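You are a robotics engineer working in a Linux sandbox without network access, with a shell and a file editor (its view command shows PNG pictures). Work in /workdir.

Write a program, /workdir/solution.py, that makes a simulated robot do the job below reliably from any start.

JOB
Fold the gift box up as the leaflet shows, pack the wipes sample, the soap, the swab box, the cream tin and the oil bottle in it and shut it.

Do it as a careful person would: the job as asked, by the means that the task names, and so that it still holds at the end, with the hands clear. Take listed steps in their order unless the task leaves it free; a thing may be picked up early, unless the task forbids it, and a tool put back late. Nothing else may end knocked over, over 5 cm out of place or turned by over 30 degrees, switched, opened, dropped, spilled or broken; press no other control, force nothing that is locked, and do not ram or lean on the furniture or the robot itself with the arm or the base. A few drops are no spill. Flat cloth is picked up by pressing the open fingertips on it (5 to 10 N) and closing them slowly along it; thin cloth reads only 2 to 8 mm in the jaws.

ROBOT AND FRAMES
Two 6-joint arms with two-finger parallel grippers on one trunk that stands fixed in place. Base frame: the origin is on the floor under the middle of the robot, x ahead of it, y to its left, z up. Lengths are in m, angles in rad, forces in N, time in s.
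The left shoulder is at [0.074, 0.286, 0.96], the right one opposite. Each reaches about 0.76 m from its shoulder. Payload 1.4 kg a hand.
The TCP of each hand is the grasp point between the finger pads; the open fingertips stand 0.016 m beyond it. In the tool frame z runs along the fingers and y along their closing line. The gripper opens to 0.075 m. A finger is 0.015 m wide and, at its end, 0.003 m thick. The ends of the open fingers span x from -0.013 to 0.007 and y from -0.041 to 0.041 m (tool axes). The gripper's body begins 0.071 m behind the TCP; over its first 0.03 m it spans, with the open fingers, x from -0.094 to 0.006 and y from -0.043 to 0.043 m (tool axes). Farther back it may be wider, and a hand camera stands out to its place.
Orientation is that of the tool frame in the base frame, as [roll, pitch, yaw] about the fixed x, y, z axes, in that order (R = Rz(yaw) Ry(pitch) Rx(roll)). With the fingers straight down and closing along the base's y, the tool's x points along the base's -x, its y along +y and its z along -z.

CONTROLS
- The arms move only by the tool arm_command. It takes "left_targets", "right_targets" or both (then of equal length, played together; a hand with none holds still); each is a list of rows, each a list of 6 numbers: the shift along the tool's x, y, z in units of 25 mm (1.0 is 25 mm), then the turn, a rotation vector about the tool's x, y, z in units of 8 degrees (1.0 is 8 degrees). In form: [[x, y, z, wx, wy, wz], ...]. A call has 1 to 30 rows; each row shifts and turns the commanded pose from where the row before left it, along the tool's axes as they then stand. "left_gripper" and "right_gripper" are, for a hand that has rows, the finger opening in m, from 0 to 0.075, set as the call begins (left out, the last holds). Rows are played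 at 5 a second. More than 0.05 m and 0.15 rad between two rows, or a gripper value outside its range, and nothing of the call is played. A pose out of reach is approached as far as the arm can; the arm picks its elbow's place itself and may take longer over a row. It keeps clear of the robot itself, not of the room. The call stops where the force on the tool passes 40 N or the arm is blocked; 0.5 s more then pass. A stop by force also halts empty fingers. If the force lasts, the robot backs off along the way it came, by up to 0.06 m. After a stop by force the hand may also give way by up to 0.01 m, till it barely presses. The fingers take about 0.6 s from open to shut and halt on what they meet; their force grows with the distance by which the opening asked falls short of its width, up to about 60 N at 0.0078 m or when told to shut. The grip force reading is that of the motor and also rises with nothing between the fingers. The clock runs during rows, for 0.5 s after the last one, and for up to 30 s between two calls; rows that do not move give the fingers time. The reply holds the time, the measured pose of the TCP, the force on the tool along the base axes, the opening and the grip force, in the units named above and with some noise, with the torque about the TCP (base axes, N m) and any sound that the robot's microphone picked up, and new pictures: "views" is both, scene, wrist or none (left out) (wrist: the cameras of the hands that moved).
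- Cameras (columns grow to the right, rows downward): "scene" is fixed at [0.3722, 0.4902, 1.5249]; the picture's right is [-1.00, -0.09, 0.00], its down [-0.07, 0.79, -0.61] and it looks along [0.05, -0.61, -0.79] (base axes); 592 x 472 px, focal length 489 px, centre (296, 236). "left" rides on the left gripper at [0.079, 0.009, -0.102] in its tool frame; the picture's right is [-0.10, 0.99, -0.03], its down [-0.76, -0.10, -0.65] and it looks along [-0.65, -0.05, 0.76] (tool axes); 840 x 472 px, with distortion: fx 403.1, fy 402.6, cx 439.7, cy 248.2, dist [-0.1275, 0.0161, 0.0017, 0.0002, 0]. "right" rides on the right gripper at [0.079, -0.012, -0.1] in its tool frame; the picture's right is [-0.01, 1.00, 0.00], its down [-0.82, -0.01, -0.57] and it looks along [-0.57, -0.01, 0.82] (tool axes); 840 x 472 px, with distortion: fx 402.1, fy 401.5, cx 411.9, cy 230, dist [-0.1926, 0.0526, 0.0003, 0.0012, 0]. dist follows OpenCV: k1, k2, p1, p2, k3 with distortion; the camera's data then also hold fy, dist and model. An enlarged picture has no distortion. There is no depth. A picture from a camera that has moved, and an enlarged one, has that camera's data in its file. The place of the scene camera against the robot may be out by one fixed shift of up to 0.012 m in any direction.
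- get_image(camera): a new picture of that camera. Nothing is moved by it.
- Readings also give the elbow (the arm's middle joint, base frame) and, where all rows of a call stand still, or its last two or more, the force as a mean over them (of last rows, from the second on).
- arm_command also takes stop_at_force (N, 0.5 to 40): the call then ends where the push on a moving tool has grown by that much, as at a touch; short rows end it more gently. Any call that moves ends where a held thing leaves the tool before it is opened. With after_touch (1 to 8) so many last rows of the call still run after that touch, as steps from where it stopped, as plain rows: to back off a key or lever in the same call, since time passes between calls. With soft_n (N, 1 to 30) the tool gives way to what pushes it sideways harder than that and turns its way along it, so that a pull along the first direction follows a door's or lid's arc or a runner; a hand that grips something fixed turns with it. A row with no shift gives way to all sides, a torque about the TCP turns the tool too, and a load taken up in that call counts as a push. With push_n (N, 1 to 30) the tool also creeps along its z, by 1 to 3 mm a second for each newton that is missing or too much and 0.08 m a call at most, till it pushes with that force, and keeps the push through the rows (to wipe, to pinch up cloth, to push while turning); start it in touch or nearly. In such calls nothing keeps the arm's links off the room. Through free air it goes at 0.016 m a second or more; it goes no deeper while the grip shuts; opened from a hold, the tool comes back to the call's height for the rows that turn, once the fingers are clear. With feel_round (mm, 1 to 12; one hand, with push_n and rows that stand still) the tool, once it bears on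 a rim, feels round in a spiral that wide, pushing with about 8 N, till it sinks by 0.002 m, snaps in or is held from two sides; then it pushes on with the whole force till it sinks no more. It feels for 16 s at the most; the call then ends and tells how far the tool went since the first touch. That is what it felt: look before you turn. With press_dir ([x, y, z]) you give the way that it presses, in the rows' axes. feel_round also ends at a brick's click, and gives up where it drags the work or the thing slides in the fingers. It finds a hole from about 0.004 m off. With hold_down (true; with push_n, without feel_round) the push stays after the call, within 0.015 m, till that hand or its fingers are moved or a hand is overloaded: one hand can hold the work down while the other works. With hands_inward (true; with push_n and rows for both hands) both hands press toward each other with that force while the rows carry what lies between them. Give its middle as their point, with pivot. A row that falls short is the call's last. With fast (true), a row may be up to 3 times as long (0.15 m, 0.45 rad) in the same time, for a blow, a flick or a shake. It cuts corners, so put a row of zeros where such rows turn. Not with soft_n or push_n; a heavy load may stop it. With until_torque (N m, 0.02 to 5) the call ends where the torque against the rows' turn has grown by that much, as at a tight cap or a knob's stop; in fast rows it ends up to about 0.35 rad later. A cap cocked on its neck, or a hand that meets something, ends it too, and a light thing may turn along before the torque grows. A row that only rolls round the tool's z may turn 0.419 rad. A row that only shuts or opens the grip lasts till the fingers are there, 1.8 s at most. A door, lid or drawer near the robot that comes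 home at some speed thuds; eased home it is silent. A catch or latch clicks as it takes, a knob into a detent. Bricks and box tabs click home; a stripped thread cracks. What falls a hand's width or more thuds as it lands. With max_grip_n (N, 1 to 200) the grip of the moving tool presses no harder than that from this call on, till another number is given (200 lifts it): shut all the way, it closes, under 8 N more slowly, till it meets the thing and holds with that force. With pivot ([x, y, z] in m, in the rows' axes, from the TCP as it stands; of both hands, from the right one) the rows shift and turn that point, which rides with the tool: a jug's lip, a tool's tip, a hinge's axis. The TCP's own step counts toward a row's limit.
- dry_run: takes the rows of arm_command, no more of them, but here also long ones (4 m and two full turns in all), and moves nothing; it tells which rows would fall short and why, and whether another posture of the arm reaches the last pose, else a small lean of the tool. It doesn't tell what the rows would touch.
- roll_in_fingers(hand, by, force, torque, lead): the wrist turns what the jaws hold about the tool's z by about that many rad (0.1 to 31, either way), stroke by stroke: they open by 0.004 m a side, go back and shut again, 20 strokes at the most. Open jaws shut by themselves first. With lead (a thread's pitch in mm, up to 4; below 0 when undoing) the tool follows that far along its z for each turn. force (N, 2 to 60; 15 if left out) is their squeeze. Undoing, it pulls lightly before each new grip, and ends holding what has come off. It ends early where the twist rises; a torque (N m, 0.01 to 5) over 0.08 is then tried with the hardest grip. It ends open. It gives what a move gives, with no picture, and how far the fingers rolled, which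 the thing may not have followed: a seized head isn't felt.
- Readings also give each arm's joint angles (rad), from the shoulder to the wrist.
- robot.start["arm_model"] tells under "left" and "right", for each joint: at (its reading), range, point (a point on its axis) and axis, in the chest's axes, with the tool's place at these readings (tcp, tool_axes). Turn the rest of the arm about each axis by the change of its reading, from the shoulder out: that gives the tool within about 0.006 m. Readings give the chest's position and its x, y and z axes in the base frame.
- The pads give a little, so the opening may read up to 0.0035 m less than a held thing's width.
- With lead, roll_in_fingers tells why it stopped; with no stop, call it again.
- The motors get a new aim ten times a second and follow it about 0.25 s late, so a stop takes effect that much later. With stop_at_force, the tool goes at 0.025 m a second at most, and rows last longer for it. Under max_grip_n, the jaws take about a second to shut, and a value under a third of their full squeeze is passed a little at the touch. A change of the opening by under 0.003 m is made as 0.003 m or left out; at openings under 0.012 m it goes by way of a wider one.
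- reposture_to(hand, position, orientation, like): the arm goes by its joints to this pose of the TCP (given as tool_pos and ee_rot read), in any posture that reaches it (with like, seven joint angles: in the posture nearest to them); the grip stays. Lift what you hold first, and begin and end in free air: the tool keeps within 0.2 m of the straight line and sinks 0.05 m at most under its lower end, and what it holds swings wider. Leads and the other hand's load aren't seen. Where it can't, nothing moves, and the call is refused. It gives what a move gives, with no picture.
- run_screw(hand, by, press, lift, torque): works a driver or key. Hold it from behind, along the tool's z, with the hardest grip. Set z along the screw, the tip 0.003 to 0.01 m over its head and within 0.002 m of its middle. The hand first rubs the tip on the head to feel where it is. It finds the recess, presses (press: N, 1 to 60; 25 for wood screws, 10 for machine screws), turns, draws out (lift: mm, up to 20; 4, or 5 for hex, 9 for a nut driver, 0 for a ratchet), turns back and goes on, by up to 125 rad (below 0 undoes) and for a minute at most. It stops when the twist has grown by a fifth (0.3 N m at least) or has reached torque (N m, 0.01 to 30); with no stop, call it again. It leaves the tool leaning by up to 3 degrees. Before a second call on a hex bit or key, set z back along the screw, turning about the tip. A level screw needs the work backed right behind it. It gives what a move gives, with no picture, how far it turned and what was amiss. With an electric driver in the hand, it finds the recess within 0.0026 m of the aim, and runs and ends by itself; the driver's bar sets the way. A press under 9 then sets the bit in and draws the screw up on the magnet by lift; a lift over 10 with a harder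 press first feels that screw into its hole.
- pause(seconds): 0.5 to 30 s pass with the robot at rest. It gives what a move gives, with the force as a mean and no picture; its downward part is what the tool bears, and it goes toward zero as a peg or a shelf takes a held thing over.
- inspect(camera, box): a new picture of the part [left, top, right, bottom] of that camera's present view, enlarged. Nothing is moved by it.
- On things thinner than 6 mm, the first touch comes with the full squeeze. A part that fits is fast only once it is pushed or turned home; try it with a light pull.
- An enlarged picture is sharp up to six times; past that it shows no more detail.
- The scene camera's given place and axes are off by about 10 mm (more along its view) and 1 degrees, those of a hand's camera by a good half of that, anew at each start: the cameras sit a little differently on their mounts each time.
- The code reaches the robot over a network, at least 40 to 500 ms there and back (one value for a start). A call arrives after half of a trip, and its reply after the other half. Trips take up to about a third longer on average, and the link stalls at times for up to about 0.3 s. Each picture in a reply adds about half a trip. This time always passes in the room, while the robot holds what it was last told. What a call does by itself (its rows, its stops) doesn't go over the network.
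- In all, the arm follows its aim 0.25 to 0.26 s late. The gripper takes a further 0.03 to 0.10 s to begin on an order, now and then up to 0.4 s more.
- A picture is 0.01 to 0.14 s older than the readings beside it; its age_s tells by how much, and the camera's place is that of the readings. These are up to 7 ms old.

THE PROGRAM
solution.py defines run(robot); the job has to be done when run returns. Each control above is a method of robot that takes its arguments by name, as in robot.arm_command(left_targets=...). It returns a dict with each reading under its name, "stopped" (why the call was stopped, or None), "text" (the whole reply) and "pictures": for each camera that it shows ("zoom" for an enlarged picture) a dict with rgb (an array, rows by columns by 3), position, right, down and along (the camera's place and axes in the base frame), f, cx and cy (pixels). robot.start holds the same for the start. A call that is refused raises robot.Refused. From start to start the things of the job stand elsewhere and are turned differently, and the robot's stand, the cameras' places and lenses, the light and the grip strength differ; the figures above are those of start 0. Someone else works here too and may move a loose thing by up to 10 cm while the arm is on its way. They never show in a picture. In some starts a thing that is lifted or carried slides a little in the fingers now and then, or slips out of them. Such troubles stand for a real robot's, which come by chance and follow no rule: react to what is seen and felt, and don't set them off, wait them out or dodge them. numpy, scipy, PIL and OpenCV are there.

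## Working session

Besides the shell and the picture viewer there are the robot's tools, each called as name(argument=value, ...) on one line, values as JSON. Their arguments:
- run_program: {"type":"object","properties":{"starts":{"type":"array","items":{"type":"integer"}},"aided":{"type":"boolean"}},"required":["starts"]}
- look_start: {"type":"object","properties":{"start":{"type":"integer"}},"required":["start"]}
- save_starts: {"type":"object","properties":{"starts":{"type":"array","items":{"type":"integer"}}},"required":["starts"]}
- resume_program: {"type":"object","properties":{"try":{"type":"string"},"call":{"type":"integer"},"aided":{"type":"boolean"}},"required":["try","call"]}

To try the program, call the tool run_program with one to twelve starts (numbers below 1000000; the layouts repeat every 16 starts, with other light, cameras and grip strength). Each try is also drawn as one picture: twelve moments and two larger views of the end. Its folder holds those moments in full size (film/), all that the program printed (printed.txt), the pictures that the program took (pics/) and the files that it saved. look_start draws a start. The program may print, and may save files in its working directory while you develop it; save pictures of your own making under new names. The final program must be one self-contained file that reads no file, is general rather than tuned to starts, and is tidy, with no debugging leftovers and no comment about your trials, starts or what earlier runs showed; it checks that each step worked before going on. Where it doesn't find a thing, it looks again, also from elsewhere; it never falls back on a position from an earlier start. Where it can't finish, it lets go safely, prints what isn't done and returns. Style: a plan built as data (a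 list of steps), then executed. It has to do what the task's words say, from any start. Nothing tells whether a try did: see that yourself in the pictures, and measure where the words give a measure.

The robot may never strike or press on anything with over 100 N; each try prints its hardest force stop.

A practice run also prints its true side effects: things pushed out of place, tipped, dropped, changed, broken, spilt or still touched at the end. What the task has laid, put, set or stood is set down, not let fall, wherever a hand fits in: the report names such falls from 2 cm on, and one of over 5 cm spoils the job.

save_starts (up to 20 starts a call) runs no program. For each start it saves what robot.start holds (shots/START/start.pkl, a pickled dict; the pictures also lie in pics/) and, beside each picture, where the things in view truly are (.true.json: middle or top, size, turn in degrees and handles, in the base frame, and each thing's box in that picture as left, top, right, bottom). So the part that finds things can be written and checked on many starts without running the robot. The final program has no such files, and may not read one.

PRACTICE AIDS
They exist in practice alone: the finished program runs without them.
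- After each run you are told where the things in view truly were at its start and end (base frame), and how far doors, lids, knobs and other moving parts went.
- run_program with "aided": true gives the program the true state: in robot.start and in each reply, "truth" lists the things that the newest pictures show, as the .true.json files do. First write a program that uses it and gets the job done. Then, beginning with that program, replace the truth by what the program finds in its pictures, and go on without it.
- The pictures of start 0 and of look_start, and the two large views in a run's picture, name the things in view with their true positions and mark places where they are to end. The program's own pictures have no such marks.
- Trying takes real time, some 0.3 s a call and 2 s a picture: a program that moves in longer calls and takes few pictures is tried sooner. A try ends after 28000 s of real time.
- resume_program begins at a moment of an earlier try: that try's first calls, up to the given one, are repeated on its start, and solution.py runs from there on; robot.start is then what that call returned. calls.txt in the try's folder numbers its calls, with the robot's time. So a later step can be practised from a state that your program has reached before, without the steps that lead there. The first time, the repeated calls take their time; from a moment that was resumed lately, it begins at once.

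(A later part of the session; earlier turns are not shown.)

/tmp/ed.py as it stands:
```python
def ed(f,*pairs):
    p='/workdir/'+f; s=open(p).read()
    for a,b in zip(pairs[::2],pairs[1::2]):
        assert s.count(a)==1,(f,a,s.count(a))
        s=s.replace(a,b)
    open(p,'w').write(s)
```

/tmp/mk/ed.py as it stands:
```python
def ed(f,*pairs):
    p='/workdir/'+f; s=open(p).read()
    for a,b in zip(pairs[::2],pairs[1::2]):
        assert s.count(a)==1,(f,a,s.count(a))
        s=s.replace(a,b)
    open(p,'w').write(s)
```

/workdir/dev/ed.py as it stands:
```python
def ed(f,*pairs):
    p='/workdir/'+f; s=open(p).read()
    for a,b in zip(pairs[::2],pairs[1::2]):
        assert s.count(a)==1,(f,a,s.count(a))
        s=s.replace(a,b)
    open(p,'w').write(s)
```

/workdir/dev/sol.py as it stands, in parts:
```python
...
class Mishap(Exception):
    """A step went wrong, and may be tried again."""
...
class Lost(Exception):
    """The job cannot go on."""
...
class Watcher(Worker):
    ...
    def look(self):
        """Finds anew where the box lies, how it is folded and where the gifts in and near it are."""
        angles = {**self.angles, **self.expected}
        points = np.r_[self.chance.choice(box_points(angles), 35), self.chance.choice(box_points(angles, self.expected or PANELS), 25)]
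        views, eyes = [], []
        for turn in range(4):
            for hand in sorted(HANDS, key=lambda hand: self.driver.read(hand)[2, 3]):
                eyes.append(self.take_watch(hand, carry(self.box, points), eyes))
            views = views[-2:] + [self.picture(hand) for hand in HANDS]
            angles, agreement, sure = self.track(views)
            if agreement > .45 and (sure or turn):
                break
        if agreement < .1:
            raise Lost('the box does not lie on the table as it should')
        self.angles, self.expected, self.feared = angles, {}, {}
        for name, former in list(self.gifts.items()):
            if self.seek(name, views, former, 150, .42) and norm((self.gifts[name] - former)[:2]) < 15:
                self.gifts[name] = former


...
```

```bash
cd /workdir && python - <<'E'
import sys; sys.path.insert(0,'dev')
from ed import ed
ed('src/gg_watch.py',"raise Lost('the box does not lie on the table as it should')","raise Mishap('the box does not lie on the table as it should')")
E
grep -n "self.look()\|self.look)" src/*.py; dev/build; cp dev/sol.py solution.py; cp dev/sol.py dev/sol_128.py; python -c "import solution" && wc -l solution.py; grep -n "truth\|open(\|pickle" solution.py; awk 'length>150' solution.py | wc -l; df -h /workdir | tail -1
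```

```text
src/h_plan.py:266:            self.look()
src/h_plan.py:277:            self.look()
src/h_plan.py:363:        self.persist(self.look)
2497 solution.py
2
/dev/vda        252G   20G   62G  24% /
```

run_program(starts=[184,185,186,187,188,189,190,191,1145])

```text
start 184: the program ran to its end; ended at 2375 s after 1018 calls; force stops 0; side effects: none; picture: runs/128_start184/film.png
truly, at the start (base frame, m): gift box middle [0.485, 0.191, 0.736], turned 108.0 degrees; wipes sample middle [0.638, -0.014, 0.746], turned 174.0 degrees; gift box inside top [0.484, 0.19, 0.738], turned 108.0 degrees; soap middle [0.504, -0.229, 0.745], turned 45.0 degrees; swab box middle [0.553, -0.115, 0.744], turned 104.0 degrees; cream tin middle [0.461, -0.123, 0.744], turned -162.0 degrees; oil bottle middle [0.354, -0.14, 0.744], turned 111.0 degrees; gift box lid middle [0.325, 0.139, 0.736], turned to 0.1 degrees (shut 90.0, open 0.0); gift box lid flap middle [0.252, 0.116, 0.736], turned to -0.0 degrees (shut 90.0, open 0.0); gift box back wall middle [0.403, 0.164, 0.736], turned to -0.0 degrees (shut 90.0, open 0.0); gift box left lid wing middle [0.363, 0.011, 0.736], turned to 0.0 degrees (shut 90.0, open 0.0); gift box right lid wing middle [0.282, 0.266, 0.736], turned to 0.0 degrees (shut 90.0, open 0.0); gift box left back ear middle [0.447, 0.027, 0.736], turned to 0.0 degrees (shut 90.0, open 0.0); gift box right back ear middle [0.359, 0.301, 0.736], turned to 0.0 degrees (shut 90.0, open 0.0); gift box left side middle [0.529, 0.053, 0.736], turned to -0.0 degrees (shut 90.0, open 0.0); gift box right side middle [0.441, 0.328, 0.736], turned to -0.0 degrees (shut 90.0, open 0.0)
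truly, at the end (base frame, m): gift box middle [0.403, 0.027, 0.736], turned -10.0 degrees; gift box inside top [0.404, 0.029, 0.738], turned -10.0 degrees; tub nozzle middle [0.41, 0.501, 0.748], turned -54.0 degrees; wipes roll middle [0.501, 0.643, 0.776], turned -64.0 degrees; tub nozzle middle [0.541, 0.492, 0.748], turned -32.0 degrees
truly, parts that move: gift box lid turns from 90 (shut) to 0 (open) degrees: 0.1 at the start, -0.7 to 95.7 on the way, 95.7 at the end; gift box lid flap turns from 90 (shut) to 0 (open) degrees: -0 at the start, -0 to 116.9 on the way, 83.9 at the end; gift box back wall turns from 90 (shut) to 0 (open) degrees: -0 at the start, -0.5 to 90.7 on the way, 87.5 at the end; gift box left lid wing turns from 90 (shut) to 0 (open) degrees: 0 at the start, 0 to 162.1 on the way, 96.8 at the end; gift box right lid wing turns from 90 (shut) to 0 (open) degrees: 0 at the start, 0 to 164.4 on the way, 98.1 at the end; gift box left back ear turns from 90 (shut) to 0 (open) degrees: 0 at the start, -0.5 to 154.7 on the way, 89.5 at the end; gift box right back ear turns from 90 (shut) to 0 (open) degrees: 0 at the start, -0.4 to 154.9 on the way, 89.4 at the end; gift box left side turns from 90 (shut) to 0 (open) degrees: -0 at the start, -0 to 131.7 on the way, 89.8 at the end
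right side: bend an ear up
right side: lever it up by that ear
right side: stand it up
left side: bend an ear up
left side: lever it up by that ear
left side: stand it up
left side's crease: press it home
  trouble: a pose is out of reach
right side's crease: press it home
right back ear: turn it in
right front ear: turn it in
left back ear: turn it in
left front ear: turn it in
front wall: start its fold
front wall: push it up
front wall: bend its top over
front wall: tuck the inner wall in
flap: start the fold of the back wall, which lifts the lid off the table
flap: fold it in
left wing: start its fold
left wing: crease it
right wing: start its fold
right wing: crease it
back wall: push it up
wipes sample: pack it
soap: pack it
swab box: pack it
cream tin: pack it
oil bottle: pack it
lid: shut it with the wings and the flap inside
The box is folded, packed and shut.

start 185: the program ran to its end; ended at 2347 s after 1010 calls; force stops 0; side effects: none; picture: runs/128_start185/film.png
truly, at the start (base frame, m): gift box middle [0.368, 0.164, 0.747], turned 117.0 degrees; wipes sample middle [0.61, 0.037, 0.756], turned 104.0 degrees; gift box inside top [0.366, 0.163, 0.748], turned 117.0 degrees; soap middle [0.432, -0.242, 0.755], turned -51.0 degrees; swab box middle [0.569, -0.029, 0.754], turned 135.0 degrees; cream tin middle [0.324, -0.07, 0.754], turned -153.0 degrees; oil bottle middle [0.469, -0.065, 0.754], turned 121.0 degrees; gift box back wall middle [0.29, 0.125, 0.747], turned to -0.0 degrees (shut 90.0, open 0.0); gift box right side middle [0.303, 0.293, 0.747], turned to -0.0 degrees (shut 90.0, open 0.0); gift box front wall middle [0.445, 0.203, 0.747], turned to -0.1 degrees (shut 90.0, open 0.0); gift box right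 back ear middle [0.226, 0.253, 0.747], turned to 0.0 degrees (shut 90.0, open 0.0); gift box wall top middle [0.468, 0.215, 0.747], turned to 0.0 degrees (shut 90.0, open 0.0); gift box right front ear middle [0.382, 0.333, 0.747], turned to -0.0 degrees (shut 90.0, open 0.0); gift box inner wall middle [0.491, 0.226, 0.747], turned to 0.0 degrees (shut 90.0, open 0.0); gift box lid middle [0.218, 0.088, 0.747], turned to 0.1 degrees (shut 90.0, open 0.0); gift box right lid wing middle [0.155, 0.206, 0.747], turned to 0.0 degrees (shut 90.0, open 0.0)
truly, at the end (base frame, m): gift box inside top [0.345, 0.017, 0.748], turned -10.0 degrees; wipes roll middle [0.165, 0.55, 0.786], turned -78.0 degrees; wipes roll middle [0.113, 0.512, 0.786], turned -5.0 degrees; tub nozzle middle [0.186, 0.465, 0.758], turned -54.0 degrees; tub nozzle middle [0.287, 0.551, 0.758], turned -60.0 degrees; tub nozzle middle [0.118, 0.37, 0.758], turned -53.0 degrees
truly, parts that move: gift box back wall turns from 90 (shut) to 0 (open) degrees: -0 at the start, -0.4 to 90.7 on the way, 87.4 at the end; gift box right side turns from 90 (shut) to 0 (open) degrees: -0 at the start, -0.1 to 131.7 on the way, 90 at the end; gift box front wall turns from 90 (shut) to 0 (open) degrees: -0.1 at the start, -3.5 to 91.6 on the way, 89.3 at the end; gift box right back ear turns from 90 (shut) to 0 (open) degrees: 0 at the start, -0.4 to 157.6 on the way, 89.4 at the end; gift box wall top turns from 90 (shut) to 0 (open) degrees: 0 at the start, 0 to 98.5 on the way, 87.9 at the end; gift box right front ear turns from 90 (shut) to 0 (open) degrees: -0 at the start, -0 to 154.6 on the way, 89.6 at the end; gift box inner wall turns from 90 (shut) to 0 (open) degrees: 0 at the start,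 0 to 109.2 on the way, 91.2 at the end; gift box lid turns from 90 (shut) to 0 (open) degrees: 0.1 at the start, -0.6 to 95.8 on the way, 95.8 at the end
left side: bend an ear up
left side: lever it up by that ear
left side: stand it up
right side: bend an ear up
right side: lever it up by that ear
right side: stand it up
right side's crease: press it home
left side's crease: press it home
left back ear: turn it in
left front ear: turn it in
right back ear: turn it in
right front ear: turn it in
front wall: start its fold
front wall: push it up
front wall: bend its top over
front wall: tuck the inner wall in
flap: start the fold of the back wall, which lifts the lid off the table
flap: fold it in
right wing: start its fold
right wing: crease it
left wing: start its fold
left wing: crease it
back wall: push it up
wipes sample: pack it
  trouble: the wipes sample is not where it was
wipes sample: pack it
soap: pack it
swab box: pack it
cream tin: pack it
oil bottle: pack it
lid: shut it with the wings and the flap inside
lid: shut it with the wings and the flap inside
  trouble: the box has been moved
lid: shut it with the wings and the flap inside
The box is folded, packed and shut.

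start 186: the program ran to its end; ended at 2155 s after 945 calls; force stops 0; side effects: none; picture: runs/128_start186/film.png
truly, at the start (base frame, m): gift box middle [0.395, 0.064, 0.749], turned -47.0 degrees; wipes sample middle [0.275, -0.168, 0.758], turned 165.0 degrees; gift box inside top [0.396, 0.066, 0.75], turned -47.0 degrees; soap middle [0.34, -0.23, 0.757], turned -90.0 degrees; swab box middle [0.426, -0.256, 0.756], turned -140.0 degrees; cream tin middle [0.249, -0.23, 0.756], turned -76.0 degrees; oil bottle middle [0.51, -0.246, 0.756], turned -93.0 degrees; gift box wall top middle [0.313, -0.012, 0.749], turned to 0.0 degrees (shut 90.0, open 0.0); gift box inner wall middle [0.294, -0.03, 0.749], turned to 0.0 degrees (shut 90.0, open 0.0); gift box front wall middle [0.332, 0.005, 0.749], turned to -0.1 degrees (shut 90.0, open 0.0); gift box left front ear middle [0.232, 0.109, 0.749], turned to -0.0 degrees (shut 90.0, open 0.0); gift box left side middle [0.297, 0.17, 0.749], turned to -0.0 degrees (shut 90.0, open 0.0); gift box right front ear middle [0.428, -0.102, 0.749], turned to -0.0 degrees (shut 90.0, open 0.0); gift box back wall middle [0.459, 0.124, 0.749], turned to -0.0 degrees (shut 90.0, open 0.0); gift box right side middle [0.493, -0.041, 0.749], turned to -0.0 degrees (shut 90.0, open 0.0); gift box left back ear middle [0.36, 0.228, 0.749], turned to 0.0 degrees (shut 90.0, open 0.0)
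truly, at the end (base frame, m): gift box inside top [0.326, -0.008, 0.75], turned -28.0 degrees; wipes roll middle [0.392, 0.533, 0.789], turned -102.0 degrees; tub nozzle middle [0.394, 0.427, 0.76], turned -157.0 degrees; tub nozzle middle [0.49, 0.411, 0.76], turned -94.0 degrees; wipes roll middle [0.562, 0.562, 0.789], turned -86.0 degrees
truly, parts that move: gift box wall top turns from 90 (shut) to 0 (open) degrees: 0 at the start, 0 to 97.7 on the way, 88.1 at the end; gift box inner wall turns from 90 (shut) to 0 (open) degrees: 0 at the start, -0.4 to 111.1 on the way, 91 at the end; gift box front wall turns from 90 (shut) to 0 (open) degrees: -0.1 at the start, -3.6 to 93.9 on the way, 89.3 at the end; gift box left front ear turns from 90 (shut) to 0 (open) degrees: -0 at the start, -0.5 to 150 on the way, 89.6 at the end; gift box left side turns from 90 (shut) to 0 (open) degrees: -0 at the start, -0.1 to 131.9 on the way, 89.6 at the end; gift box right front ear turns from 90 (shut) to 0 (open) degrees: -0 at the start, -0 to 152.8 on the way, 89.6 at the end; gift box back wall turns from 90 (shut) to 0 (open) degrees: -0 at the start, -3.6 to 90.7 on the way, 87.4 at the end; gift box right side turns from 90 (shut) to 0 (open) degrees: -0 at the start, -0 to 132.2 on the way, 89.8 at the end
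right side: bend an ear up
  trouble: a pose is out of reach
right side: bend an ear up
right side: lever it up by that ear
right side: stand it up
left side: bend an ear up
left side: lever it up by that ear
left side: stand it up
left side's crease: press it home
right side's crease: press it home
right back ear: turn it in
right front ear: turn it in
left back ear: turn it in
left front ear: turn it in
front wall: start its fold
front wall: push it up
front wall: bend its top over
front wall: bend its top over
front wall: tuck the inner wall in
  trouble: the card does not give way
front wall: tuck the inner wall in
flap: start the fold of the back wall, which lifts the lid off the table
flap: fold it in
left wing: start its fold
left wing: crease it
right wing: start its fold
right wing: crease it
back wall: push it up
wipes sample: pack it
soap: pack it
swab box: pack it
cream tin: pack it
oil bottle: pack it
lid: shut it with the wings and the flap inside
The box is folded, packed and shut.

start 187: the program ran to its end; ended at 2068 s after 880 calls; force stops 0; side effects: none; picture: runs/128_start187/film.png
truly, at the start (base frame, m): gift box middle [0.465, 0.118, 0.74], turned 4.0 degrees; wipes sample middle [0.37, -0.156, 0.749], turned -147.0 degrees; gift box inside top [0.465, 0.12, 0.741], turned 4.0 degrees; soap middle [0.539, -0.197, 0.748], turned 61.0 degrees; swab box middle [0.269, -0.135, 0.747], turned -178.0 degrees; cream tin middle [0.5, -0.087, 0.747], turned 157.0 degrees; oil bottle middle [0.271, 0.061, 0.747], turned -46.0 degrees; gift box left side middle [0.322, 0.107, 0.74], turned to -0.0 degrees (shut 90.0, open 0.0); gift box left back ear middle [0.315, 0.193, 0.74], turned to 0.0 degrees (shut 90.0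, open 0.0); gift box left front ear middle [0.329, 0.018, 0.74], turned to -0.0 degrees (shut 90.0, open 0.0); gift box left lid wing middle [0.319, 0.278, 0.74], turned to 0.0 degrees (shut 90.0, open 0.0); gift box back wall middle [0.459, 0.204, 0.74], turned to -0.0 degrees (shut 90.0, open 0.0); gift box front wall middle [0.472, 0.031, 0.74], turned to -0.1 degrees (shut 90.0, open 0.0); gift box wall top middle [0.474, 0.006, 0.74], turned to 0.0 degrees (shut 90.0, open 0.0); gift box inner wall middle [0.476, -0.02, 0.74], turned to 0.0 degrees (shut 90.0, open 0.0); gift box lid middle [0.452, 0.286, 0.74], turned to 0.1 degrees (shut 90.0, open 0.0)
truly, at the end (base frame, m): gift box middle [0.337, 0.028, 0.74], turned -12.0 degrees; gift box inside top [0.338, 0.03, 0.741], turned -12.0 degrees; tub nozzle middle [0.308, 0.524, 0.751], turned -53.0 degrees; tub nozzle middle [0.412, 0.508, 0.751], turned -115.0 degrees; wipes roll middle [0.527, 0.606, 0.78], turned -105.0 degrees
truly, parts that move: gift box left side turns from 90 (shut) to 0 (open) degrees: -0 at the start, -0.1 to 132.3 on the way, 89.8 at the end; gift box left back ear turns from 90 (shut) to 0 (open) degrees: 0 at the start, -1.5 to 154.5 on the way, 89.4 at the end; gift box left front ear turns from 90 (shut) to 0 (open) degrees: -0 at the start, -0 to 152.3 on the way, 89.6 at the end; gift box left lid wing turns from 90 (shut) to 0 (open) degrees: 0 at the start, 0 to 161.1 on the way, 96.2 at the end; gift box back wall turns from 90 (shut) to 0 (open) degrees: -0 at the start, -0.3 to 90.7 on the way, 87.4 at the end; gift box front wall turns from 90 (shut) to 0 (open) degrees: -0.1 at the start, -4.2 to 91.3 on the way, 89.4 at the end; gift box wall top turns from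 90 (shut) to 0 (open) degrees: 0 at the start, 0 to 98.9 on the way, 86.4 at the end; gift box inner wall turns from 90 (shut) to 0 (open) degrees: 0 at the start, 0 to 111.2 on the way, 92.7 at the end
right side: bend an ear up
right side: lever it up by that ear
right side: stand it up
left side: bend an ear up
left side: lever it up by that ear
left side: stand it up
left side's crease: press it home
right side's crease: press it home
right back ear: turn it in
right front ear: turn it in
left back ear: turn it in
left front ear: turn it in
front wall: start its fold
front wall: push it up
front wall: bend its top over
front wall: tuck the inner wall in
flap: start the fold of the back wall, which lifts the lid off the table
flap: fold it in
left wing: start its fold
left wing: crease it
right wing: start its fold
right wing: crease it
back wall: push it up
wipes sample: pack it
soap: pack it
swab box: pack it
cream tin: pack it
oil bottle: pack it
lid: shut it with the wings and the flap inside
The box is folded, packed and shut.

start 188: the program ran to its end; ended at 2053 s after 853 calls; force stops 0; side effects: none; picture: runs/128_start188/film.png
truly, at the start (base frame, m): gift box middle [0.418, 0.302, 0.735], turned -73.0 degrees; wipes sample middle [0.454, -0.078, 0.744], turned 75.0 degrees; gift box inside top [0.42, 0.302, 0.737], turned -73.0 degrees; soap middle [0.464, 0.017, 0.743], turned 16.0 degrees; swab box middle [0.276, -0.136, 0.742], turned -108.0 degrees; cream tin middle [0.353, -0.214, 0.742], turned -71.0 degrees; oil bottle middle [0.36, 0.036, 0.742], turned 110.0 degrees; gift box wall top middle [0.31, 0.268, 0.735], turned to 0.0 degrees (shut 90.0, open 0.0); gift box front wall middle [0.335, 0.276,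 0.735], turned to -0.1 degrees (shut 90.0, open 0.0); gift box inner wall middle [0.286, 0.26, 0.735], turned to 0.0 degrees (shut 90.0, open 0.0); gift box right front ear middle [0.376, 0.138, 0.735], turned to -0.0 degrees (shut 90.0, open 0.0); gift box right side middle [0.461, 0.164, 0.735], turned to -0.0 degrees (shut 90.0, open 0.0); gift box left front ear middle [0.29, 0.412, 0.735], turned to -0.0 degrees (shut 90.0, open 0.0); gift box back wall middle [0.501, 0.328, 0.735], turned to -0.0 degrees (shut 90.0, open 0.0); gift box left side middle [0.375, 0.439, 0.735], turned to -0.0 degrees (shut 90.0, open 0.0); gift box right back ear middle [0.543, 0.19, 0.735], turned to 0.0 degrees (shut 90.0, open 0.0)
truly, at the end (base frame, m): gift box middle [0.354, 0.179, 0.735], turned -157.0 degrees; tub nozzle middle [0.233, 0.561, 0.746], turned -141.0 degrees; wipes roll middle [0.299, 0.63, 0.775], turned -97.0 degrees; tub nozzle middle [0.361, 0.538, 0.746], turned -65.0 degrees; wipes roll middle [0.377, 0.708, 0.775], turned -92.0 degrees; gift box wall top middle [0.33, 0.235, 0.78], turned to 83.9 degrees (shut 90.0, open 0.0); gift box front wall middle [0.329, 0.238, 0.758], turned to 89.4 degrees (shut 90.0, open 0.0); gift box inner wall middle [0.332, 0.232, 0.759], turned to 95.1 degrees (shut 90.0, open 0.0); tub nozzle middle [0.49, 0.632, 0.746], turned -62.0 degrees; gift box lid middle [0.357, 0.173, 0.777], turned to 95.4 degrees (shut 90.0, open 0.0); gift box right side middle [0.242, 0.132, 0.758], turned to 89.9 degrees (shut 90.0, open 0.0)
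truly, parts that move: gift box wall top turns from 90 (shut) to 0 (open) degrees: 0 at the start, 0 to 99 on the way, 83.9 at the end; gift box front wall turns from 90 (shut) to 0 (open) degrees: -0.1 at the start, -3.8 to 90.7 on the way, 89.4 at the end; gift box inner wall turns from 90 (shut) to 0 (open) degrees: 0 at the start, 0 to 111.2 on the way, 95.1 at the end; gift box right front ear turns from 90 (shut) to 0 (open) degrees: -0 at the start, -1.9 to 155.5 on the way, 89.6 at the end; gift box right side turns from 90 (shut) to 0 (open) degrees: -0 at the start, -0.1 to 131.4 on the way, 89.9 at the end; gift box left front ear turns from 90 (shut) to 0 (open) degrees: -0 at the start, -0 to 153.6 on the way, 89.6 at the end; gift box back wall turns from 90 (shut) to 0 (open) degrees: -0 at the start, -2.9 to 90.7 on the way, 87.7 at the end; gift box left side turns from 90 (shut) to 0 (open) degrees: -0 at the start, -0.1 to 132.1 on the way, 90.2 at the end
right side: bend an ear up
right side: lever it up by that ear
right side: stand it up
left side: bend an ear up
left side: lever it up by that ear
left side: stand it up
left side's crease: press it home
right side's crease: press it home
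right back ear: turn it in
right front ear: turn it in
left back ear: turn it in
left front ear: turn it in
front wall: start its fold
front wall: push it up
front wall: bend its top over
front wall: tuck the inner wall in
  trouble: a pose is out of reach
flap: start the fold of the back wall, which lifts the lid off the table
flap: fold it in
left wing: start its fold
left wing: crease it
right wing: start its fold
right wing: crease it
back wall: push it up
wipes sample: pack it
soap: pack it
swab box: pack it
cream tin: pack it
oil bottle: pack it
lid: shut it with the wings and the flap inside
The box is folded, packed and shut.

start 189: the program ran to its end; ended at 2355 s after 1018 calls; force stops 0; side effects: none; picture: runs/128_start189/film.png
truly, at the start (base frame, m): gift box middle [0.291, 0.201, 0.749], turned 73.0 degrees; wipes sample middle [0.411, -0.113, 0.759], turned -112.0 degrees; gift box inside top [0.289, 0.201, 0.751], turned 73.0 degrees; soap middle [0.268, -0.093, 0.758], turned -177.0 degrees; swab box middle [0.544, 0.1, 0.757], turned 82.0 degrees; cream tin middle [0.328, -0.17, 0.757], turned 130.0 degrees; oil bottle middle [0.565, -0.001, 0.757], turned -36.0 degrees; gift box front wall middle [0.373, 0.175, 0.749], turned to -0.1 degrees (shut 90.0, open 0.0); gift box wall top middle [0.398, 0.167, 0.749], turned to 0.0 degrees (shut 90.0, open 0.0); gift box inner wall middle [0.422, 0.16, 0.749], turned to 0.0 degrees (shut 90.0, open 0.0); gift box right front ear middle [0.419, 0.312, 0.749], turned to -0.0 degrees (shut 90.0, open 0.0); gift box left front ear middle [0.333, 0.037, 0.749], turned to -0.0 degrees (shut 90.0, open 0.0); gift box back wall middle [0.208, 0.227, 0.749], turned to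 -0.0 degrees (shut 90.0, open 0.0); gift box right side middle [0.333, 0.339, 0.749], turned to -0.0 degrees (shut 90.0, open 0.0); gift box left side middle [0.248, 0.063, 0.749], turned to -0.0 degrees (shut 90.0, open 0.0); gift box right back ear middle [0.251, 0.364, 0.749], turned to 0.0 degrees (shut 90.0, open 0.0)
truly, at the end (base frame, m): gift box inside top [0.362, 0.165, 0.751], turned -151.0 degrees; gift box wall top middle [0.332, 0.22, 0.794], turned to 87.5 degrees (shut 90.0, open 0.0); gift box front wall middle [0.33, 0.223, 0.772], turned to 89.3 degrees (shut 90.0, open 0.0); gift box inner wall middle [0.334, 0.217, 0.773], turned to 91.6 degrees (shut 90.0, open 0.0); gift box lid flap middle [0.336, 0.213, 0.769], turned to 83.8 degrees (shut 90.0, open 0.0); gift box lid middle [0.365, 0.16, 0.791], turned to 95.8 degrees (shut 90.0, open 0.0); gift box left side middle [0.468, 0.225, 0.772], turned to 89.8 degrees (shut 90.0, open 0.0); gift box left lid wing middle [0.465, 0.218, 0.774], turned to 94.1 degrees (shut 90.0, open 0.0)
truly, parts that move: gift box front wall turns from 90 (shut) to 0 (open) degrees: -0.1 at the start, -3.8 to 91.5 on the way, 89.3 at the end; gift box wall top turns from 90 (shut) to 0 (open) degrees: 0 at the start, 0 to 98.3 on the way, 87.5 at the end; gift box inner wall turns from 90 (shut) to 0 (open) degrees: 0 at the start, 0 to 108.6 on the way, 91.6 at the end; gift box right front ear turns from 90 (shut) to 0 (open) degrees: -0 at the start, -1 to 152 on the way, 89.6 at the end; gift box left front ear turns from 90 (shut) to 0 (open) degrees: -0 at the start, -0 to 153.8 on the way, 89.6 at the end; gift box back wall turns from 90 (shut) to 0 (open) degrees: -0 at the start, -3.3 to 90.7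 on the way, 87.4 at the end; gift box right side turns from 90 (shut) to 0 (open) degrees: -0 at the start, -0.1 to 132.2 on the way, 89.3 at the end; gift box left side turns from 90 (shut) to 0 (open) degrees: -0 at the start, -0.1 to 132 on the way, 89.8 at the end
right side: bend an ear up
right side: lever it up by that ear
right side: stand it up
left side: bend an ear up
left side: lever it up by that ear
left side: stand it up
left side's crease: press it home
right side's crease: press it home
right back ear: turn it in
right front ear: turn it in
left back ear: turn it in
left front ear: turn it in
front wall: start its fold
front wall: push it up
front wall: bend its top over
front wall: tuck the inner wall in
flap: start the fold of the back wall, which lifts the lid off the table
flap: fold it in
left wing: start its fold
left wing: crease it
right wing: start its fold
right wing: crease it
back wall: push it up
wipes sample: pack it
soap: pack it
swab box: pack it
cream tin: pack it
oil bottle: pack it
lid: shut it with the wings and the flap inside
lid: shut it with the wings and the flap inside
The box is folded, packed and shut.

start 190: the program ran to its end; ended at 2357 s after 1035 calls; force stops 0; side effects: none; picture: runs/128_start190/film.png
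truly, at the start (base frame, m): gift box middle [0.397, 0.2, 0.739], turned 14.0 degrees; wipes sample middle [0.423, -0.127, 0.748], turned -44.0 degrees; gift box inside top [0.397, 0.202, 0.74], turned 14.0 degrees; soap middle [0.52, -0.026, 0.747], turned -124.0 degrees; swab box middle [0.303, -0.174, 0.746], turned 9.0 degrees; cream tin middle [0.265, -0.075, 0.746], turned -137.0 degrees; oil bottle middle [0.384, -0.035, 0.746], turned -158.0 degrees; gift box left side middle [0.258, 0.164, 0.739], turned to -0.0 degrees (shut 90.0, open 0.0); gift box left front ear middle [0.28, 0.078, 0.739], turned to -0.0 degrees (shut 90.0, open 0.0); gift box left back ear middle [0.237, 0.248, 0.739], turned to 0.0 degrees (shut 90.0, open 0.0); gift box front wall middle [0.419, 0.116, 0.739], turned to -0.1 degrees (shut 90.0, open 0.0); gift box wall top middle [0.425, 0.091, 0.739], turned to 0.0 degrees (shut 90.0, open 0.0); gift box back wall middle [0.376, 0.284, 0.739], turned to -0.0 degrees (shut 90.0, open 0.0); gift box inner wall middle [0.432, 0.067, 0.739], turned to 0.0 degrees (shut 90.0, open 0.0); gift box left lid wing middle [0.225, 0.332, 0.739], turned to 0.0 degrees (shut 90.0, open 0.0); gift box lid middle [0.355, 0.363, 0.739], turned to 0.1 degrees (shut 90.0, open 0.0)
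truly, at the end (base frame, m): gift box middle [0.339, 0.165, 0.739], turned -152.0 degrees; tub nozzle middle [0.291, 0.521, 0.75], turned -67.0 degrees; wipes roll middle [0.285, 0.689, 0.779], turned -141.0 degrees; wipes roll middle [0.355, 0.626, 0.779], turned -48.0 degrees; tub nozzle middle [0.397, 0.543, 0.75], turned -110.0 degrees; gift box wall top middle [0.31, 0.219, 0.784], turned to 87.5 degrees (shut 90.0, open 0.0); tub nozzle middle [0.488, 0.542, 0.75], turned -32.0 degrees; gift box front wall middle [0.309, 0.222, 0.761], turned to 89.3 degrees (shut 90.0, open 0.0); gift box inner wall middle [0.312, 0.216, 0.762], turned to 91.6 degrees (shut 90.0, open 0.0); gift box left front ear middle [0.392, 0.263, 0.761], turned to 89.6 degrees (shut 90.0, open 0.0); gift box lid flap middle [0.314, 0.212, 0.759], turned to 83.8 degrees (shut 90.0, open 0.0); wipes roll middle [0.535, 0.653, 0.779], turned -102.0 degrees
truly, parts that move: gift box left side turns from 90 (shut) to 0 (open) degrees: -0 at the start, -0.1 to 132 on the way, 89.9 at the end; gift box left front ear turns from 90 (shut) to 0 (open) degrees: -0 at the start, -0 to 153.2 on the way, 89.6 at the end; gift box left back ear turns from 90 (shut) to 0 (open) degrees: 0 at the start, -1.4 to 156.1 on the way, 89.4 at the end; gift box front wall turns from 90 (shut) to 0 (open) degrees: -0.1 at the start, -3.7 to 91.7 on the way, 89.3 at the end; gift box wall top turns from 90 (shut) to 0 (open) degrees: 0 at the start, 0 to 97.6 on the way, 87.5 at the end; gift box back wall turns from 90 (shut) to 0 (open) degrees: -0 at the start, -0.3 to 90.7 on the way, 87.4 at the end; gift box inner wall turns from 90 (shut) to 0 (open) degrees: 0 at the start, 0 to 109.2 on the way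, 91.6 at the end; gift box left lid wing turns from 90 (shut) to 0 (open) degrees: 0 at the start, 0 to 158.1 on the way, 94.6 at the end
right side: bend an ear up
right side: lever it up by that ear
right side: stand it up
left side: bend an ear up
left side: lever it up by that ear
left side: stand it up
left side's crease: press it home
right side's crease: press it home
right back ear: turn it in
right front ear: turn it in
left back ear: turn it in
left front ear: turn it in
front wall: start its fold
front wall: push it up
front wall: bend its top over
front wall: tuck the inner wall in
flap: start the fold of the back wall, which lifts the lid off the table
flap: fold it in
left wing: start its fold
left wing: crease it
right wing: start its fold
right wing: crease it
back wall: push it up
wipes sample: pack it
  trouble: the wipes sample is not where it was
wipes sample: pack it
soap: pack it
swab box: pack it
cream tin: pack it
oil bottle: pack it
  trouble: a move ended early (stopped in row 12 (right hand): the held thing left the tool; the commanded pose is now the measured one)
oil bottle: pack it
lid: shut it with the wings and the flap inside
The box is folded, packed and shut.

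start 191: the program ran to its end; ended at 2540 s after 1053 calls; force stops 0; side effects: none; picture: runs/128_start191/film.png
truly, at the start (base frame, m): gift box middle [0.504, 0.162, 0.734], turned -27.0 degrees; wipes sample middle [0.599, -0.13, 0.744], turned 57.0 degrees; gift box inside top [0.505, 0.163, 0.736], turned -27.0 degrees; soap middle [0.446, -0.121, 0.743], turned 105.0 degrees; swab box middle [0.428, -0.211, 0.742], turned 97.0 degrees; cream tin middle [0.283, -0.092, 0.742], turned -160.0 degrees; oil bottle middle [0.389, -0.02, 0.742], turned 103.0 degrees; gift box left front ear middle [0.335, 0.147, 0.734], turned to -0.0 degrees (shut 90.0, open 0.0); gift box left side middle [0.375, 0.227, 0.734], turned to -0.0 degrees (shut 90.0, open 0.0); gift box front wall middle [0.465, 0.084, 0.734], turned to -0.1 degrees (shut 90.0, open 0.0); gift box wall top middle [0.453, 0.061, 0.734], turned to 0.0 degrees (shut 90.0, open 0.0); gift box inner wall middle [0.441, 0.039, 0.734], turned to 0.0 degrees (shut 90.0, open 0.0); gift box left back ear middle [0.414, 0.304, 0.734], turned to 0.0 degrees (shut 90.0, open 0.0); gift box back wall middle [0.543, 0.239, 0.734], turned to -0.0 degrees (shut 90.0, open 0.0); gift box left lid wing middle [0.462, 0.375, 0.734], turned to 0.0 degrees (shut 90.0, open 0.0); gift box right front ear middle [0.592, 0.017, 0.734], turned to -0.0 degrees (shut 90.0, open 0.0)
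truly, at the end (base frame, m): gift box inside top [0.414, -0.005, 0.736], turned 15.0 degrees; tub nozzle middle [0.452, 0.49, 0.746], turned -100.0 degrees
truly, parts that move: gift box left front ear turns from 90 (shut) to 0 (open) degrees: -0 at the start, -1.1 to 153 on the way, 89.6 at the end; gift box left side turns from 90 (shut) to 0 (open) degrees: -0 at the start, -0.1 to 132.3 on the way, 89 at the end; gift box front wall turns from 90 (shut) to 0 (open) degrees: -0.1 at the start, -0.1 to 92.3 on the way, 89.3 at the end; gift box wall top turns from 90 (shut) to 0 (open) degrees: 0 at the start, 0 to 98.2 on the way, 86.7 at the end; gift box inner wall turns from 90 (shut) to 0 (open) degrees: 0 at the start, 0 to 111.2 on the way, 92.4 at the end; gift box left back ear turns from 90 (shut) to 0 (open) degrees: 0 at the start, 0 to 158.5 on the way, 89.5 at the end; gift box back wall turns from 90 (shut) to 0 (open) degrees: -0 at the start, -4.2 to 90.7 on the way, 87.5 at the end; gift box left lid wing turns from 90 (shut) to 0 (open) degrees: 0 at the start, 0 to 163.9 on the way, 97.8 at the end
right side: bend an ear up
  trouble: the cream tin is not where it was
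right side: bend an ear up
right side: lever it up by that ear
right side: stand it up
left side: bend an ear up
left side: lever it up by that ear
left side: stand it up
left side's crease: press it home
right side's crease: press it home
right back ear: turn it in
right front ear: turn it in
left back ear: turn it in
left front ear: turn it in
front wall: start its fold
front wall: push it up
front wall: bend its top over
front wall: tuck the inner wall in
flap: start the fold of the back wall, which lifts the lid off the table
flap: fold it in
left wing: start its fold
left wing: crease it
right wing: start its fold
right wing: crease it
back wall: push it up
wipes sample: pack it
soap: pack it
swab box: pack it
cream tin: pack it
oil bottle: pack it
lid: shut it with the wings and the flap inside
The box is folded, packed and shut.

start 1145: the program ran to its end; ended at 2403 s after 952 calls; force stops 0; side effects: none; picture: runs/128_start1145/film.png
truly, at the start (base frame, m): gift box middle [0.428, 0.1, 0.75], turned 72.0 degrees; wipes sample middle [0.51, -0.16, 0.759], turned 59.0 degrees; gift box inside top [0.427, 0.101, 0.751], turned 72.0 degrees; soap middle [0.187, -0.232, 0.758], turned -96.0 degrees; swab box middle [0.434, -0.178, 0.757], turned 90.0 degrees; cream tin middle [0.232, -0.034, 0.757], turned 162.0 degrees; oil bottle middle [0.338, -0.133, 0.757], turned 76.0 degrees; gift box back wall middle [0.346, 0.127, 0.75], turned to -0.0 degrees (shut 90.0, open 0.0); gift box lid middle [0.268, 0.153, 0.75], turned to 0.1 degrees (shut 90.0, open 0.0); gift box left back ear middle [0.302, -0.01, 0.75], turned to 0.0 degrees (shut 90.0, open 0.0); gift box left lid wing middle [0.224, 0.027, 0.75], turned to 0.0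 degrees (shut 90.0, open 0.0); gift box left side middle [0.383, -0.037, 0.75], turned to -0.0 degrees (shut 90.0, open 0.0); gift box lid flap middle [0.195, 0.177, 0.75], turned to -0.0 degrees (shut 90.0, open 0.0); gift box left front ear middle [0.468, -0.064, 0.75], turned to -0.0 degrees (shut 90.0, open 0.0); gift box front wall middle [0.511, 0.073, 0.75], turned to -0.1 degrees (shut 90.0, open 0.0); gift box right back ear middle [0.391, 0.264, 0.75], turned to 0.0 degrees (shut 90.0, open 0.0)
truly, at the end (base frame, m): gift box middle [0.332, 0.067, 0.749], turned -177.0 degrees; tub nozzle middle [0.397, 0.423, 0.761], turned -98.0 degrees; tub nozzle middle [0.513, 0.442, 0.761], turned -99.0 degrees; wipes roll middle [0.558, 0.516, 0.789], turned -123.0 degrees
truly, parts that move: gift box back wall turns from 90 (shut) to 0 (open) degrees: -0 at the start, -0.7 to 90.6 on the way, 87.4 at the end; gift box lid turns from 90 (shut) to 0 (open) degrees: 0.1 at the start, -0.6 to 95.8 on the way, 95.8 at the end; gift box left back ear turns from 90 (shut) to 0 (open) degrees: 0 at the start, -0.5 to 154.3 on the way, 89.4 at the end; gift box left lid wing turns from 90 (shut) to 0 (open) degrees: 0 at the start, 0 to 155.8 on the way, 92.8 at the end; gift box left side turns from 90 (shut) to 0 (open) degrees: -0 at the start, -0.1 to 132.2 on the way, 89.9 at the end; gift box lid flap turns from 90 (shut) to 0 (open) degrees: -0 at the start, -0 to 118.7 on the way, 83.8 at the end; gift box left front ear turns from 90 (shut) to 0 (open) degrees: -0 at the start, -0 to 156.1 on the way, 89.6 at the end; gift box front wall turns from 90 (shut) to 0 (open) degrees: -0.1 at the start, -3.8 to 90.6 on the way, 89.3 at the end
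right side: bend an ear up
right side: lever it up by that ear
right side: stand it up
left side: bend an ear up
left side: lever it up by that ear
left side: stand it up
left side's crease: press it home
right side's crease: press it home
right back ear: turn it in
right front ear: turn it in
left back ear: turn it in
left front ear: turn it in
front wall: start its fold
front wall: push it up
front wall: bend its top over
front wall: tuck the inner wall in
flap: start the fold of the back wall, which lifts the lid off the table
flap: fold it in
left wing: start its fold
left wing: crease it
right wing: start its fold
right wing: crease it
back wall: push it up
wipes sample: pack it
soap: pack it
swab box: pack it
  trouble: the swab box is not where it was
swab box: pack it
cream tin: pack it
oil bottle: pack it
lid: shut it with the wings and the flap inside
  trouble: the box has been moved
lid: shut it with the wings and the flap inside
The box is folded, packed and shut.
```

```bash
cd /workdir; cat dev/ends.py dev/mont.py; python dev/ends.py '128_*'; for s in 185 189; do ls runs/128_start$s/pics/*.png | sed 's/.*\///' | sort -n | tail -32 | tr '\n' ' '; echo; done; tail -150 runs/128_start189/calls.txt | cut -c1-90 | head -20
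```

```text
"""ends.py RUNGLOB: for each try, the look before the last step and the last two pictures"""
import sys,cv2,numpy as np,glob,re
rows=[]
for d in sorted(sum((glob.glob(f'/workdir/runs/{g}') for g in sys.argv[1:]),[])):
    fs=sorted(glob.glob(d+'/pics/*.png'),key=lambda f:int(f.split('/')[-1].split('_')[0])); ns=[int(f.split('/')[-1].split('_')[0]) for f in fs]
    k=max(i for i in range(1,len(ns)) if ns[i]-ns[i-1]>14)
    row=[]
    for f in (fs[k-3],fs[k-2],fs[-2],fs[-1]):
        im=cv2.imread(f); L=np.log(cv2.GaussianBlur(im,(0,0),2)+25.); p=L[...,0]+L[...,2]-2*L[...,1]
        u=np.uint8(np.clip((p+.3)*200,0,255)); t,m=cv2.threshold(u,0,1,cv2.THRESH_OTSU); m=np.uint8(p>max(np.percentile(p,99)-.2,np.median(p)+.08))
        m=cv2.morphologyEx(cv2.morphologyEx(m,cv2.MORPH_OPEN,np.ones((7,7))),cv2.MORPH_CLOSE,np.ones((31,31)))
        n,lab,st,c=cv2.connectedComponentsWithStats(m)
        x,y,w,h=st[1+st[1:,4].argmax(),:4] if n>1 else (0,0,840,472); s=max(w/4,h/3,70)*1.15
        M=np.float32([[100/s,0,200-(x+w/2)*100/s],[0,100/s,150-(y+h/2)*100/s]])*.6; im=cv2.warpAffine(cv2.GaussianBlur(im,(0,0),.6),M,(240,180)); row.append(im)
    cv2.putText(row[0],d.split('start')[-1],(3,14),0,.5,(0,255,255),1); rows.append(np.hstack(row))
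if len(rows)%2: rows.append(rows[0]*0)
cv2.imwrite('/tmp/m.png',np.vstack([np.hstack(rows[i:i+2]) for i in range(0,len(rows),2)]))
import sys,cv2,numpy as np,glob
run=sys.argv[1]; cols=int(sys.argv[2]); W=int(sys.argv[3]); ims=[]
for n in sys.argv[4:]:
    f=(glob.glob(f'/workdir/runs/{run}/pics/{n}_*.png') or glob.glob(f'/workdir/runs/{n}'))[0]; im=cv2.imread(f); im=cv2.resize(im,(W,W*9//16),interpolation=cv2.INTER_AREA); cv2.putText(im,n[:14],(4,16),0,.5,(0,255,255),1); ims.append(im)
while len(ims)%cols: ims.append(ims[0]*0)
cv2.imwrite('/tmp/m.png',np.vstack([np.hstack(ims[i:i+cols]) for i in range(0,len(ims),cols)]))
876_right.png 888_right.png 893_left.png 894_right.png 899_right.png 908_right.png 913_left.png 914_right.png 917_left.png 928_left.png 933_left.png 934_right.png 937_right.png 949_right.png 954_left.png 955_right.png 960_right.png 969_left.png 970_right.png 975_left.png 1010_left.png 1011_right.png 1016_left.png 1017_right.png 1020_left.png 1027_left.png 1028_right.png 1033_left.png 1034_right.png 1037_left.png 1071_left.png 1072_right.png 
880_left.png 889_left.png 894_left.png 895_right.png 898_left.png 910_left.png 915_left.png 916_right.png 922_left.png 932_left.png 937_left.png 938_right.png 943_left.png 952_left.png 953_right.png 956_right.png 968_right.png 973_left.png 974_right.png 980_left.png 981_right.png 986_left.png 995_left.png 996_right.png 1001_right.png 1036_left.png 1037_right.png 1042_left.png 1043_right.png 1046_right.png 1081_left.png 1082_right.png 
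869 2008.7 s reposture_to
870 2015.0 s arm_command
871 2015.8 s reposture_to
872 2015.9 s get_image
873 2016.0 s get_image
874 2027.0 s arm_command
875 2027.8 s reposture_to
876 2029.8 s arm_command
877 2030.6 s reposture_to
878 2030.7 s get_image
879 2032.8 s arm_command
880 2035.7 s arm_command
881 2037.9 s arm_command
882 2039.7 s arm_command
883 2042.0 s arm_command
884 2042.8 s reposture_to
885 2047.9 s arm_command
886 2048.7 s reposture_to
887 2048.7 s get_image
888 2048.9 s get_image
```

View /tmp/m.png

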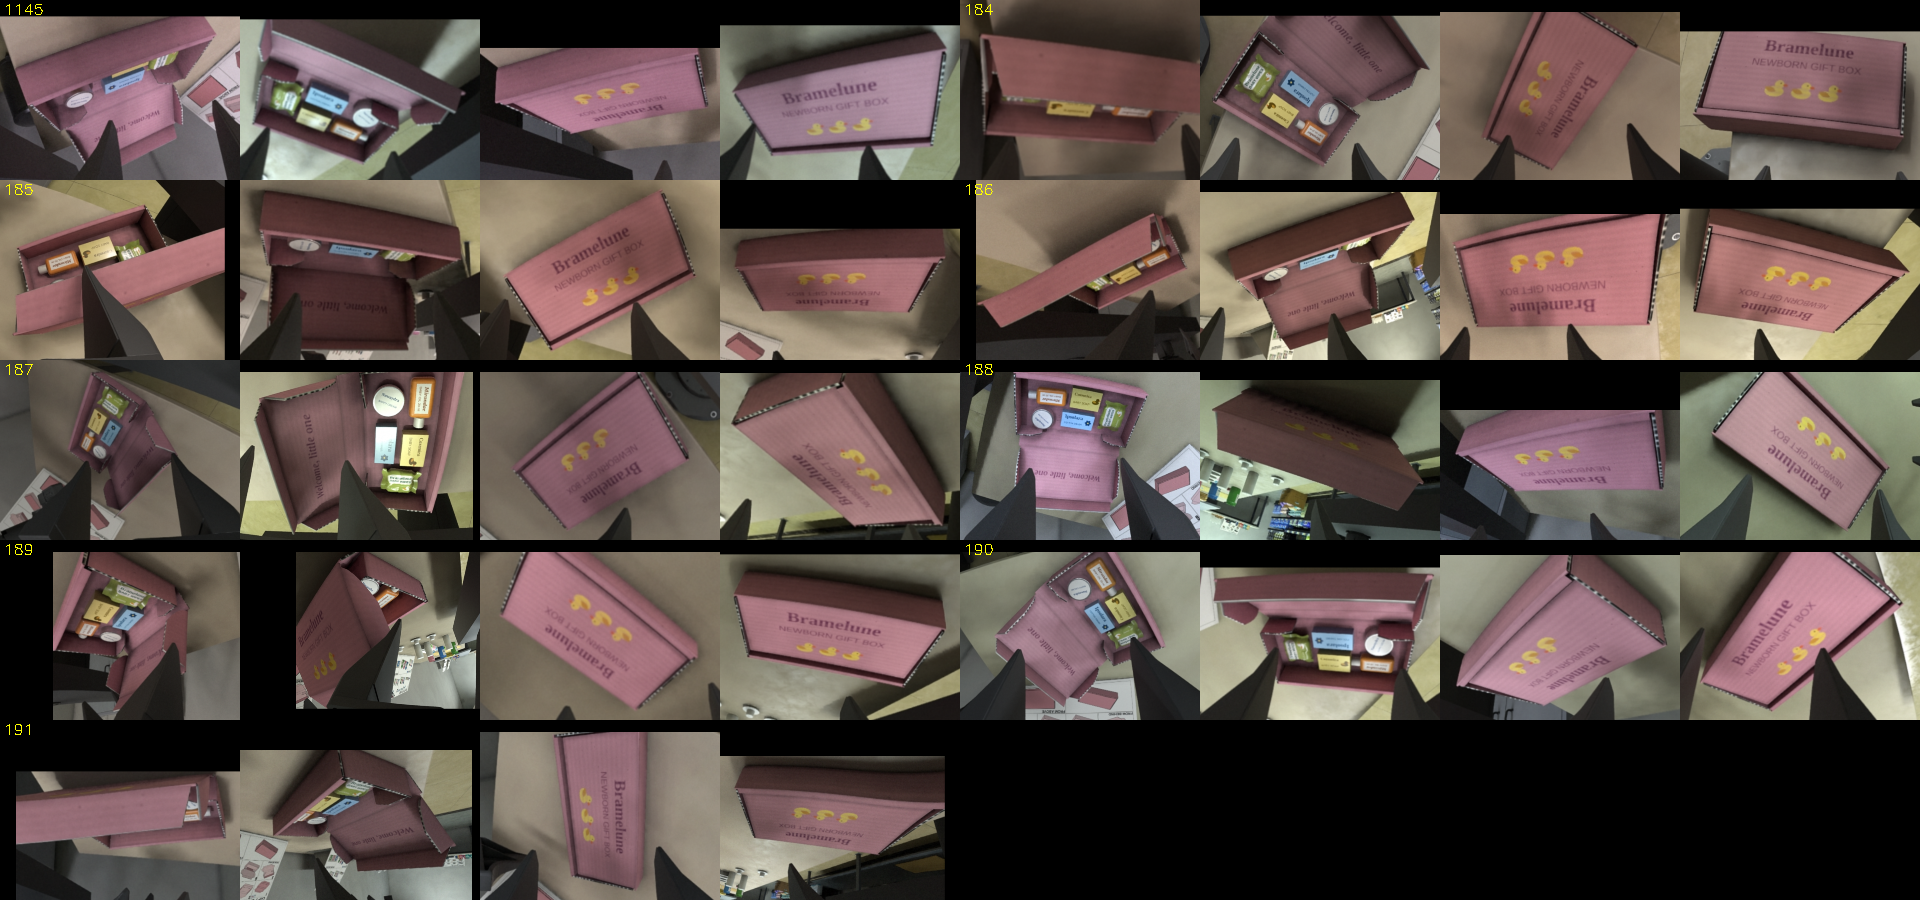

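```bash
cd /workdir && python dev/mont.py 128_start185 3 560 969 970 1010 1011 1016 1017 && cp /tmp/m.png /tmp/m1.png && python dev/mont.py 128_start189 3 560 995 996 1036 1037 1042 1043 && python -c "
import cv2,numpy as np
cv2.imwrite('/tmp/m.png',np.vstack([cv2.imread('/tmp/m1.png'),cv2.imread('/tmp/m.png')]))"; for s in 185 189; do awk '{printf "%s:%s%s ", $1, $2, substr($4,1,1)}' runs/128_start$s/calls.txt | tr ' ' '\n' | sed -n '915,1018p' | tr '\n' ' '; echo; ls runs/128_start$s/film; done
```

```text
915:2120.8a 916:2123.5a 917:2125.9a 918:2128.3a 919:2129.4a 920:2130.6a 921:2131.8a 922:2132.9a 923:2134.5a 924:2135.3a 925:2136.9a 926:2138.1a 927:2139.2a 928:2140.4a 929:2141.6a 930:2143.7a 931:2145.1a 932:2146.3a 933:2147.5a 934:2148.6a 935:2150.4a 936:2157.0a 937:2163.6a 938:2170.1a 939:2173.7a 940:2175.9a 941:2180.0a 942:2180.9r 943:2185.2a 944:2186.0r 945:2186.0g 946:2186.1g 947:2195.7a 948:2196.5r 949:2198.7a 950:2199.4r 951:2199.5g 952:2199.6g 953:2215.6a 954:2216.3r 955:2216.4g 956:2217.2a 957:2219.4a 958:2222.5a 959:2223.3r 960:2226.2a 961:2227.0r 962:2227.0g 963:2227.1g 964:2230.7a 965:2231.4r 966:2234.6a 967:2235.3r 968:2235.4g 969:2235.5g 970:2244.2a 971:2244.9r 972:2245.0g 973:2250.8a 974:2251.6r 975:2254.4a 976:2261.0a 977:2263.2a 978:2265.7a 979:2266.9a 980:2268.1a 981:2269.2a 982:2270.8a 983:2271.6a 984:2273.2a 985:2274.3a 986:2275.5a 987:2276.7a 988:2277.9a 989:2280.0a 990:2281.6a 991:2282.8a 992:2284.0a 993:2285.2a 994:2286.9a 995:2293.5a 996:2300.1a 997:2306.6a 998:2310.4a 999:2312.8a 1000:2319.8a 1001:2322.4a 1002:2323.1r 1003:2326.4a 1004:2327.2r 1005:2327.3g 1006:2327.4g 1007:2341.2a 1008:2341.9r 1009:2346.1a 1010:2346.9r 
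00_0s.png
01_45s.png
02_104s.png
03_196s.png
04_331s.png
05_538s.png
06_829s.png
07_1030s.png
08_1270s.png
09_1567s.png
10_1939s.png
11_2347s.png
915:2096.8g 916:2105.6a 917:2106.4r 918:2109.4a 919:2110.2r 920:2110.3g 921:2112.4a 922:2115.3a 923:2118.5a 924:2120.3a 925:2124.0a 926:2124.8r 927:2130.1a 928:2130.9r 929:2131.0g 930:2131.1g 931:2135.8a 932:2136.6r 933:2139.6a 934:2140.4r 935:2140.5g 936:2143.4a 937:2144.2r 938:2146.8a 939:2153.4a 940:2156.4a 941:2158.5a 942:2161.3a 943:2162.5a 944:2163.7a 945:2164.9a 946:2166.1a 947:2167.7a 948:2168.6a 949:2170.2a 950:2171.4a 951:2172.6a 952:2173.8a 953:2175.0a 954:2177.4a 955:2179.0a 956:2180.1a 957:2181.3a 958:2182.5a 959:2184.3a 960:2190.9a 961:2197.5a 962:2204.1a 963:2208.5a 964:2211.2a 965:2214.4a 966:2215.2r 967:2218.8a 968:2219.6r 969:2219.6g 970:2219.8g 971:2225.5a 972:2226.3r 973:2228.6a 974:2229.4r 975:2229.5g 976:2229.6g 977:2247.3a 978:2248.0r 979:2248.1g 980:2254.7a 981:2255.5r 982:2258.1a 983:2264.4a 984:2266.6a 985:2269.4a 986:2270.8a 987:2272.0a 988:2273.2a 989:2274.4a 990:2276.7a 991:2278.2a 992:2279.6a 993:2281.0a 994:2282.3a 995:2283.4a 996:2284.6a 997:2287.2a 998:2288.8a 999:2290.4a 1000:2291.8a 1001:2293.0a 1002:2294.8a 1003:2301.4a 1004:2308.0a 1005:2314.6a 1006:2318.9a 1007:2321.5a 1008:2323.7a 1009:2324.5r 1010:2331.3a 1011:2336.9a 1012:2337.7r 1013:2337.8g 1014:2337.9g 1015:2347.9a 1016:2348.7r 1017:2354.3a 1018:2355.1r 
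00_0s.png
01_46s.png
02_109s.png
03_214s.png
04_340s.png
05_543s.png
06_794s.png
07_991s.png
08_1227s.png
09_1609s.png
10_1986s.png
11_2355s.png
```

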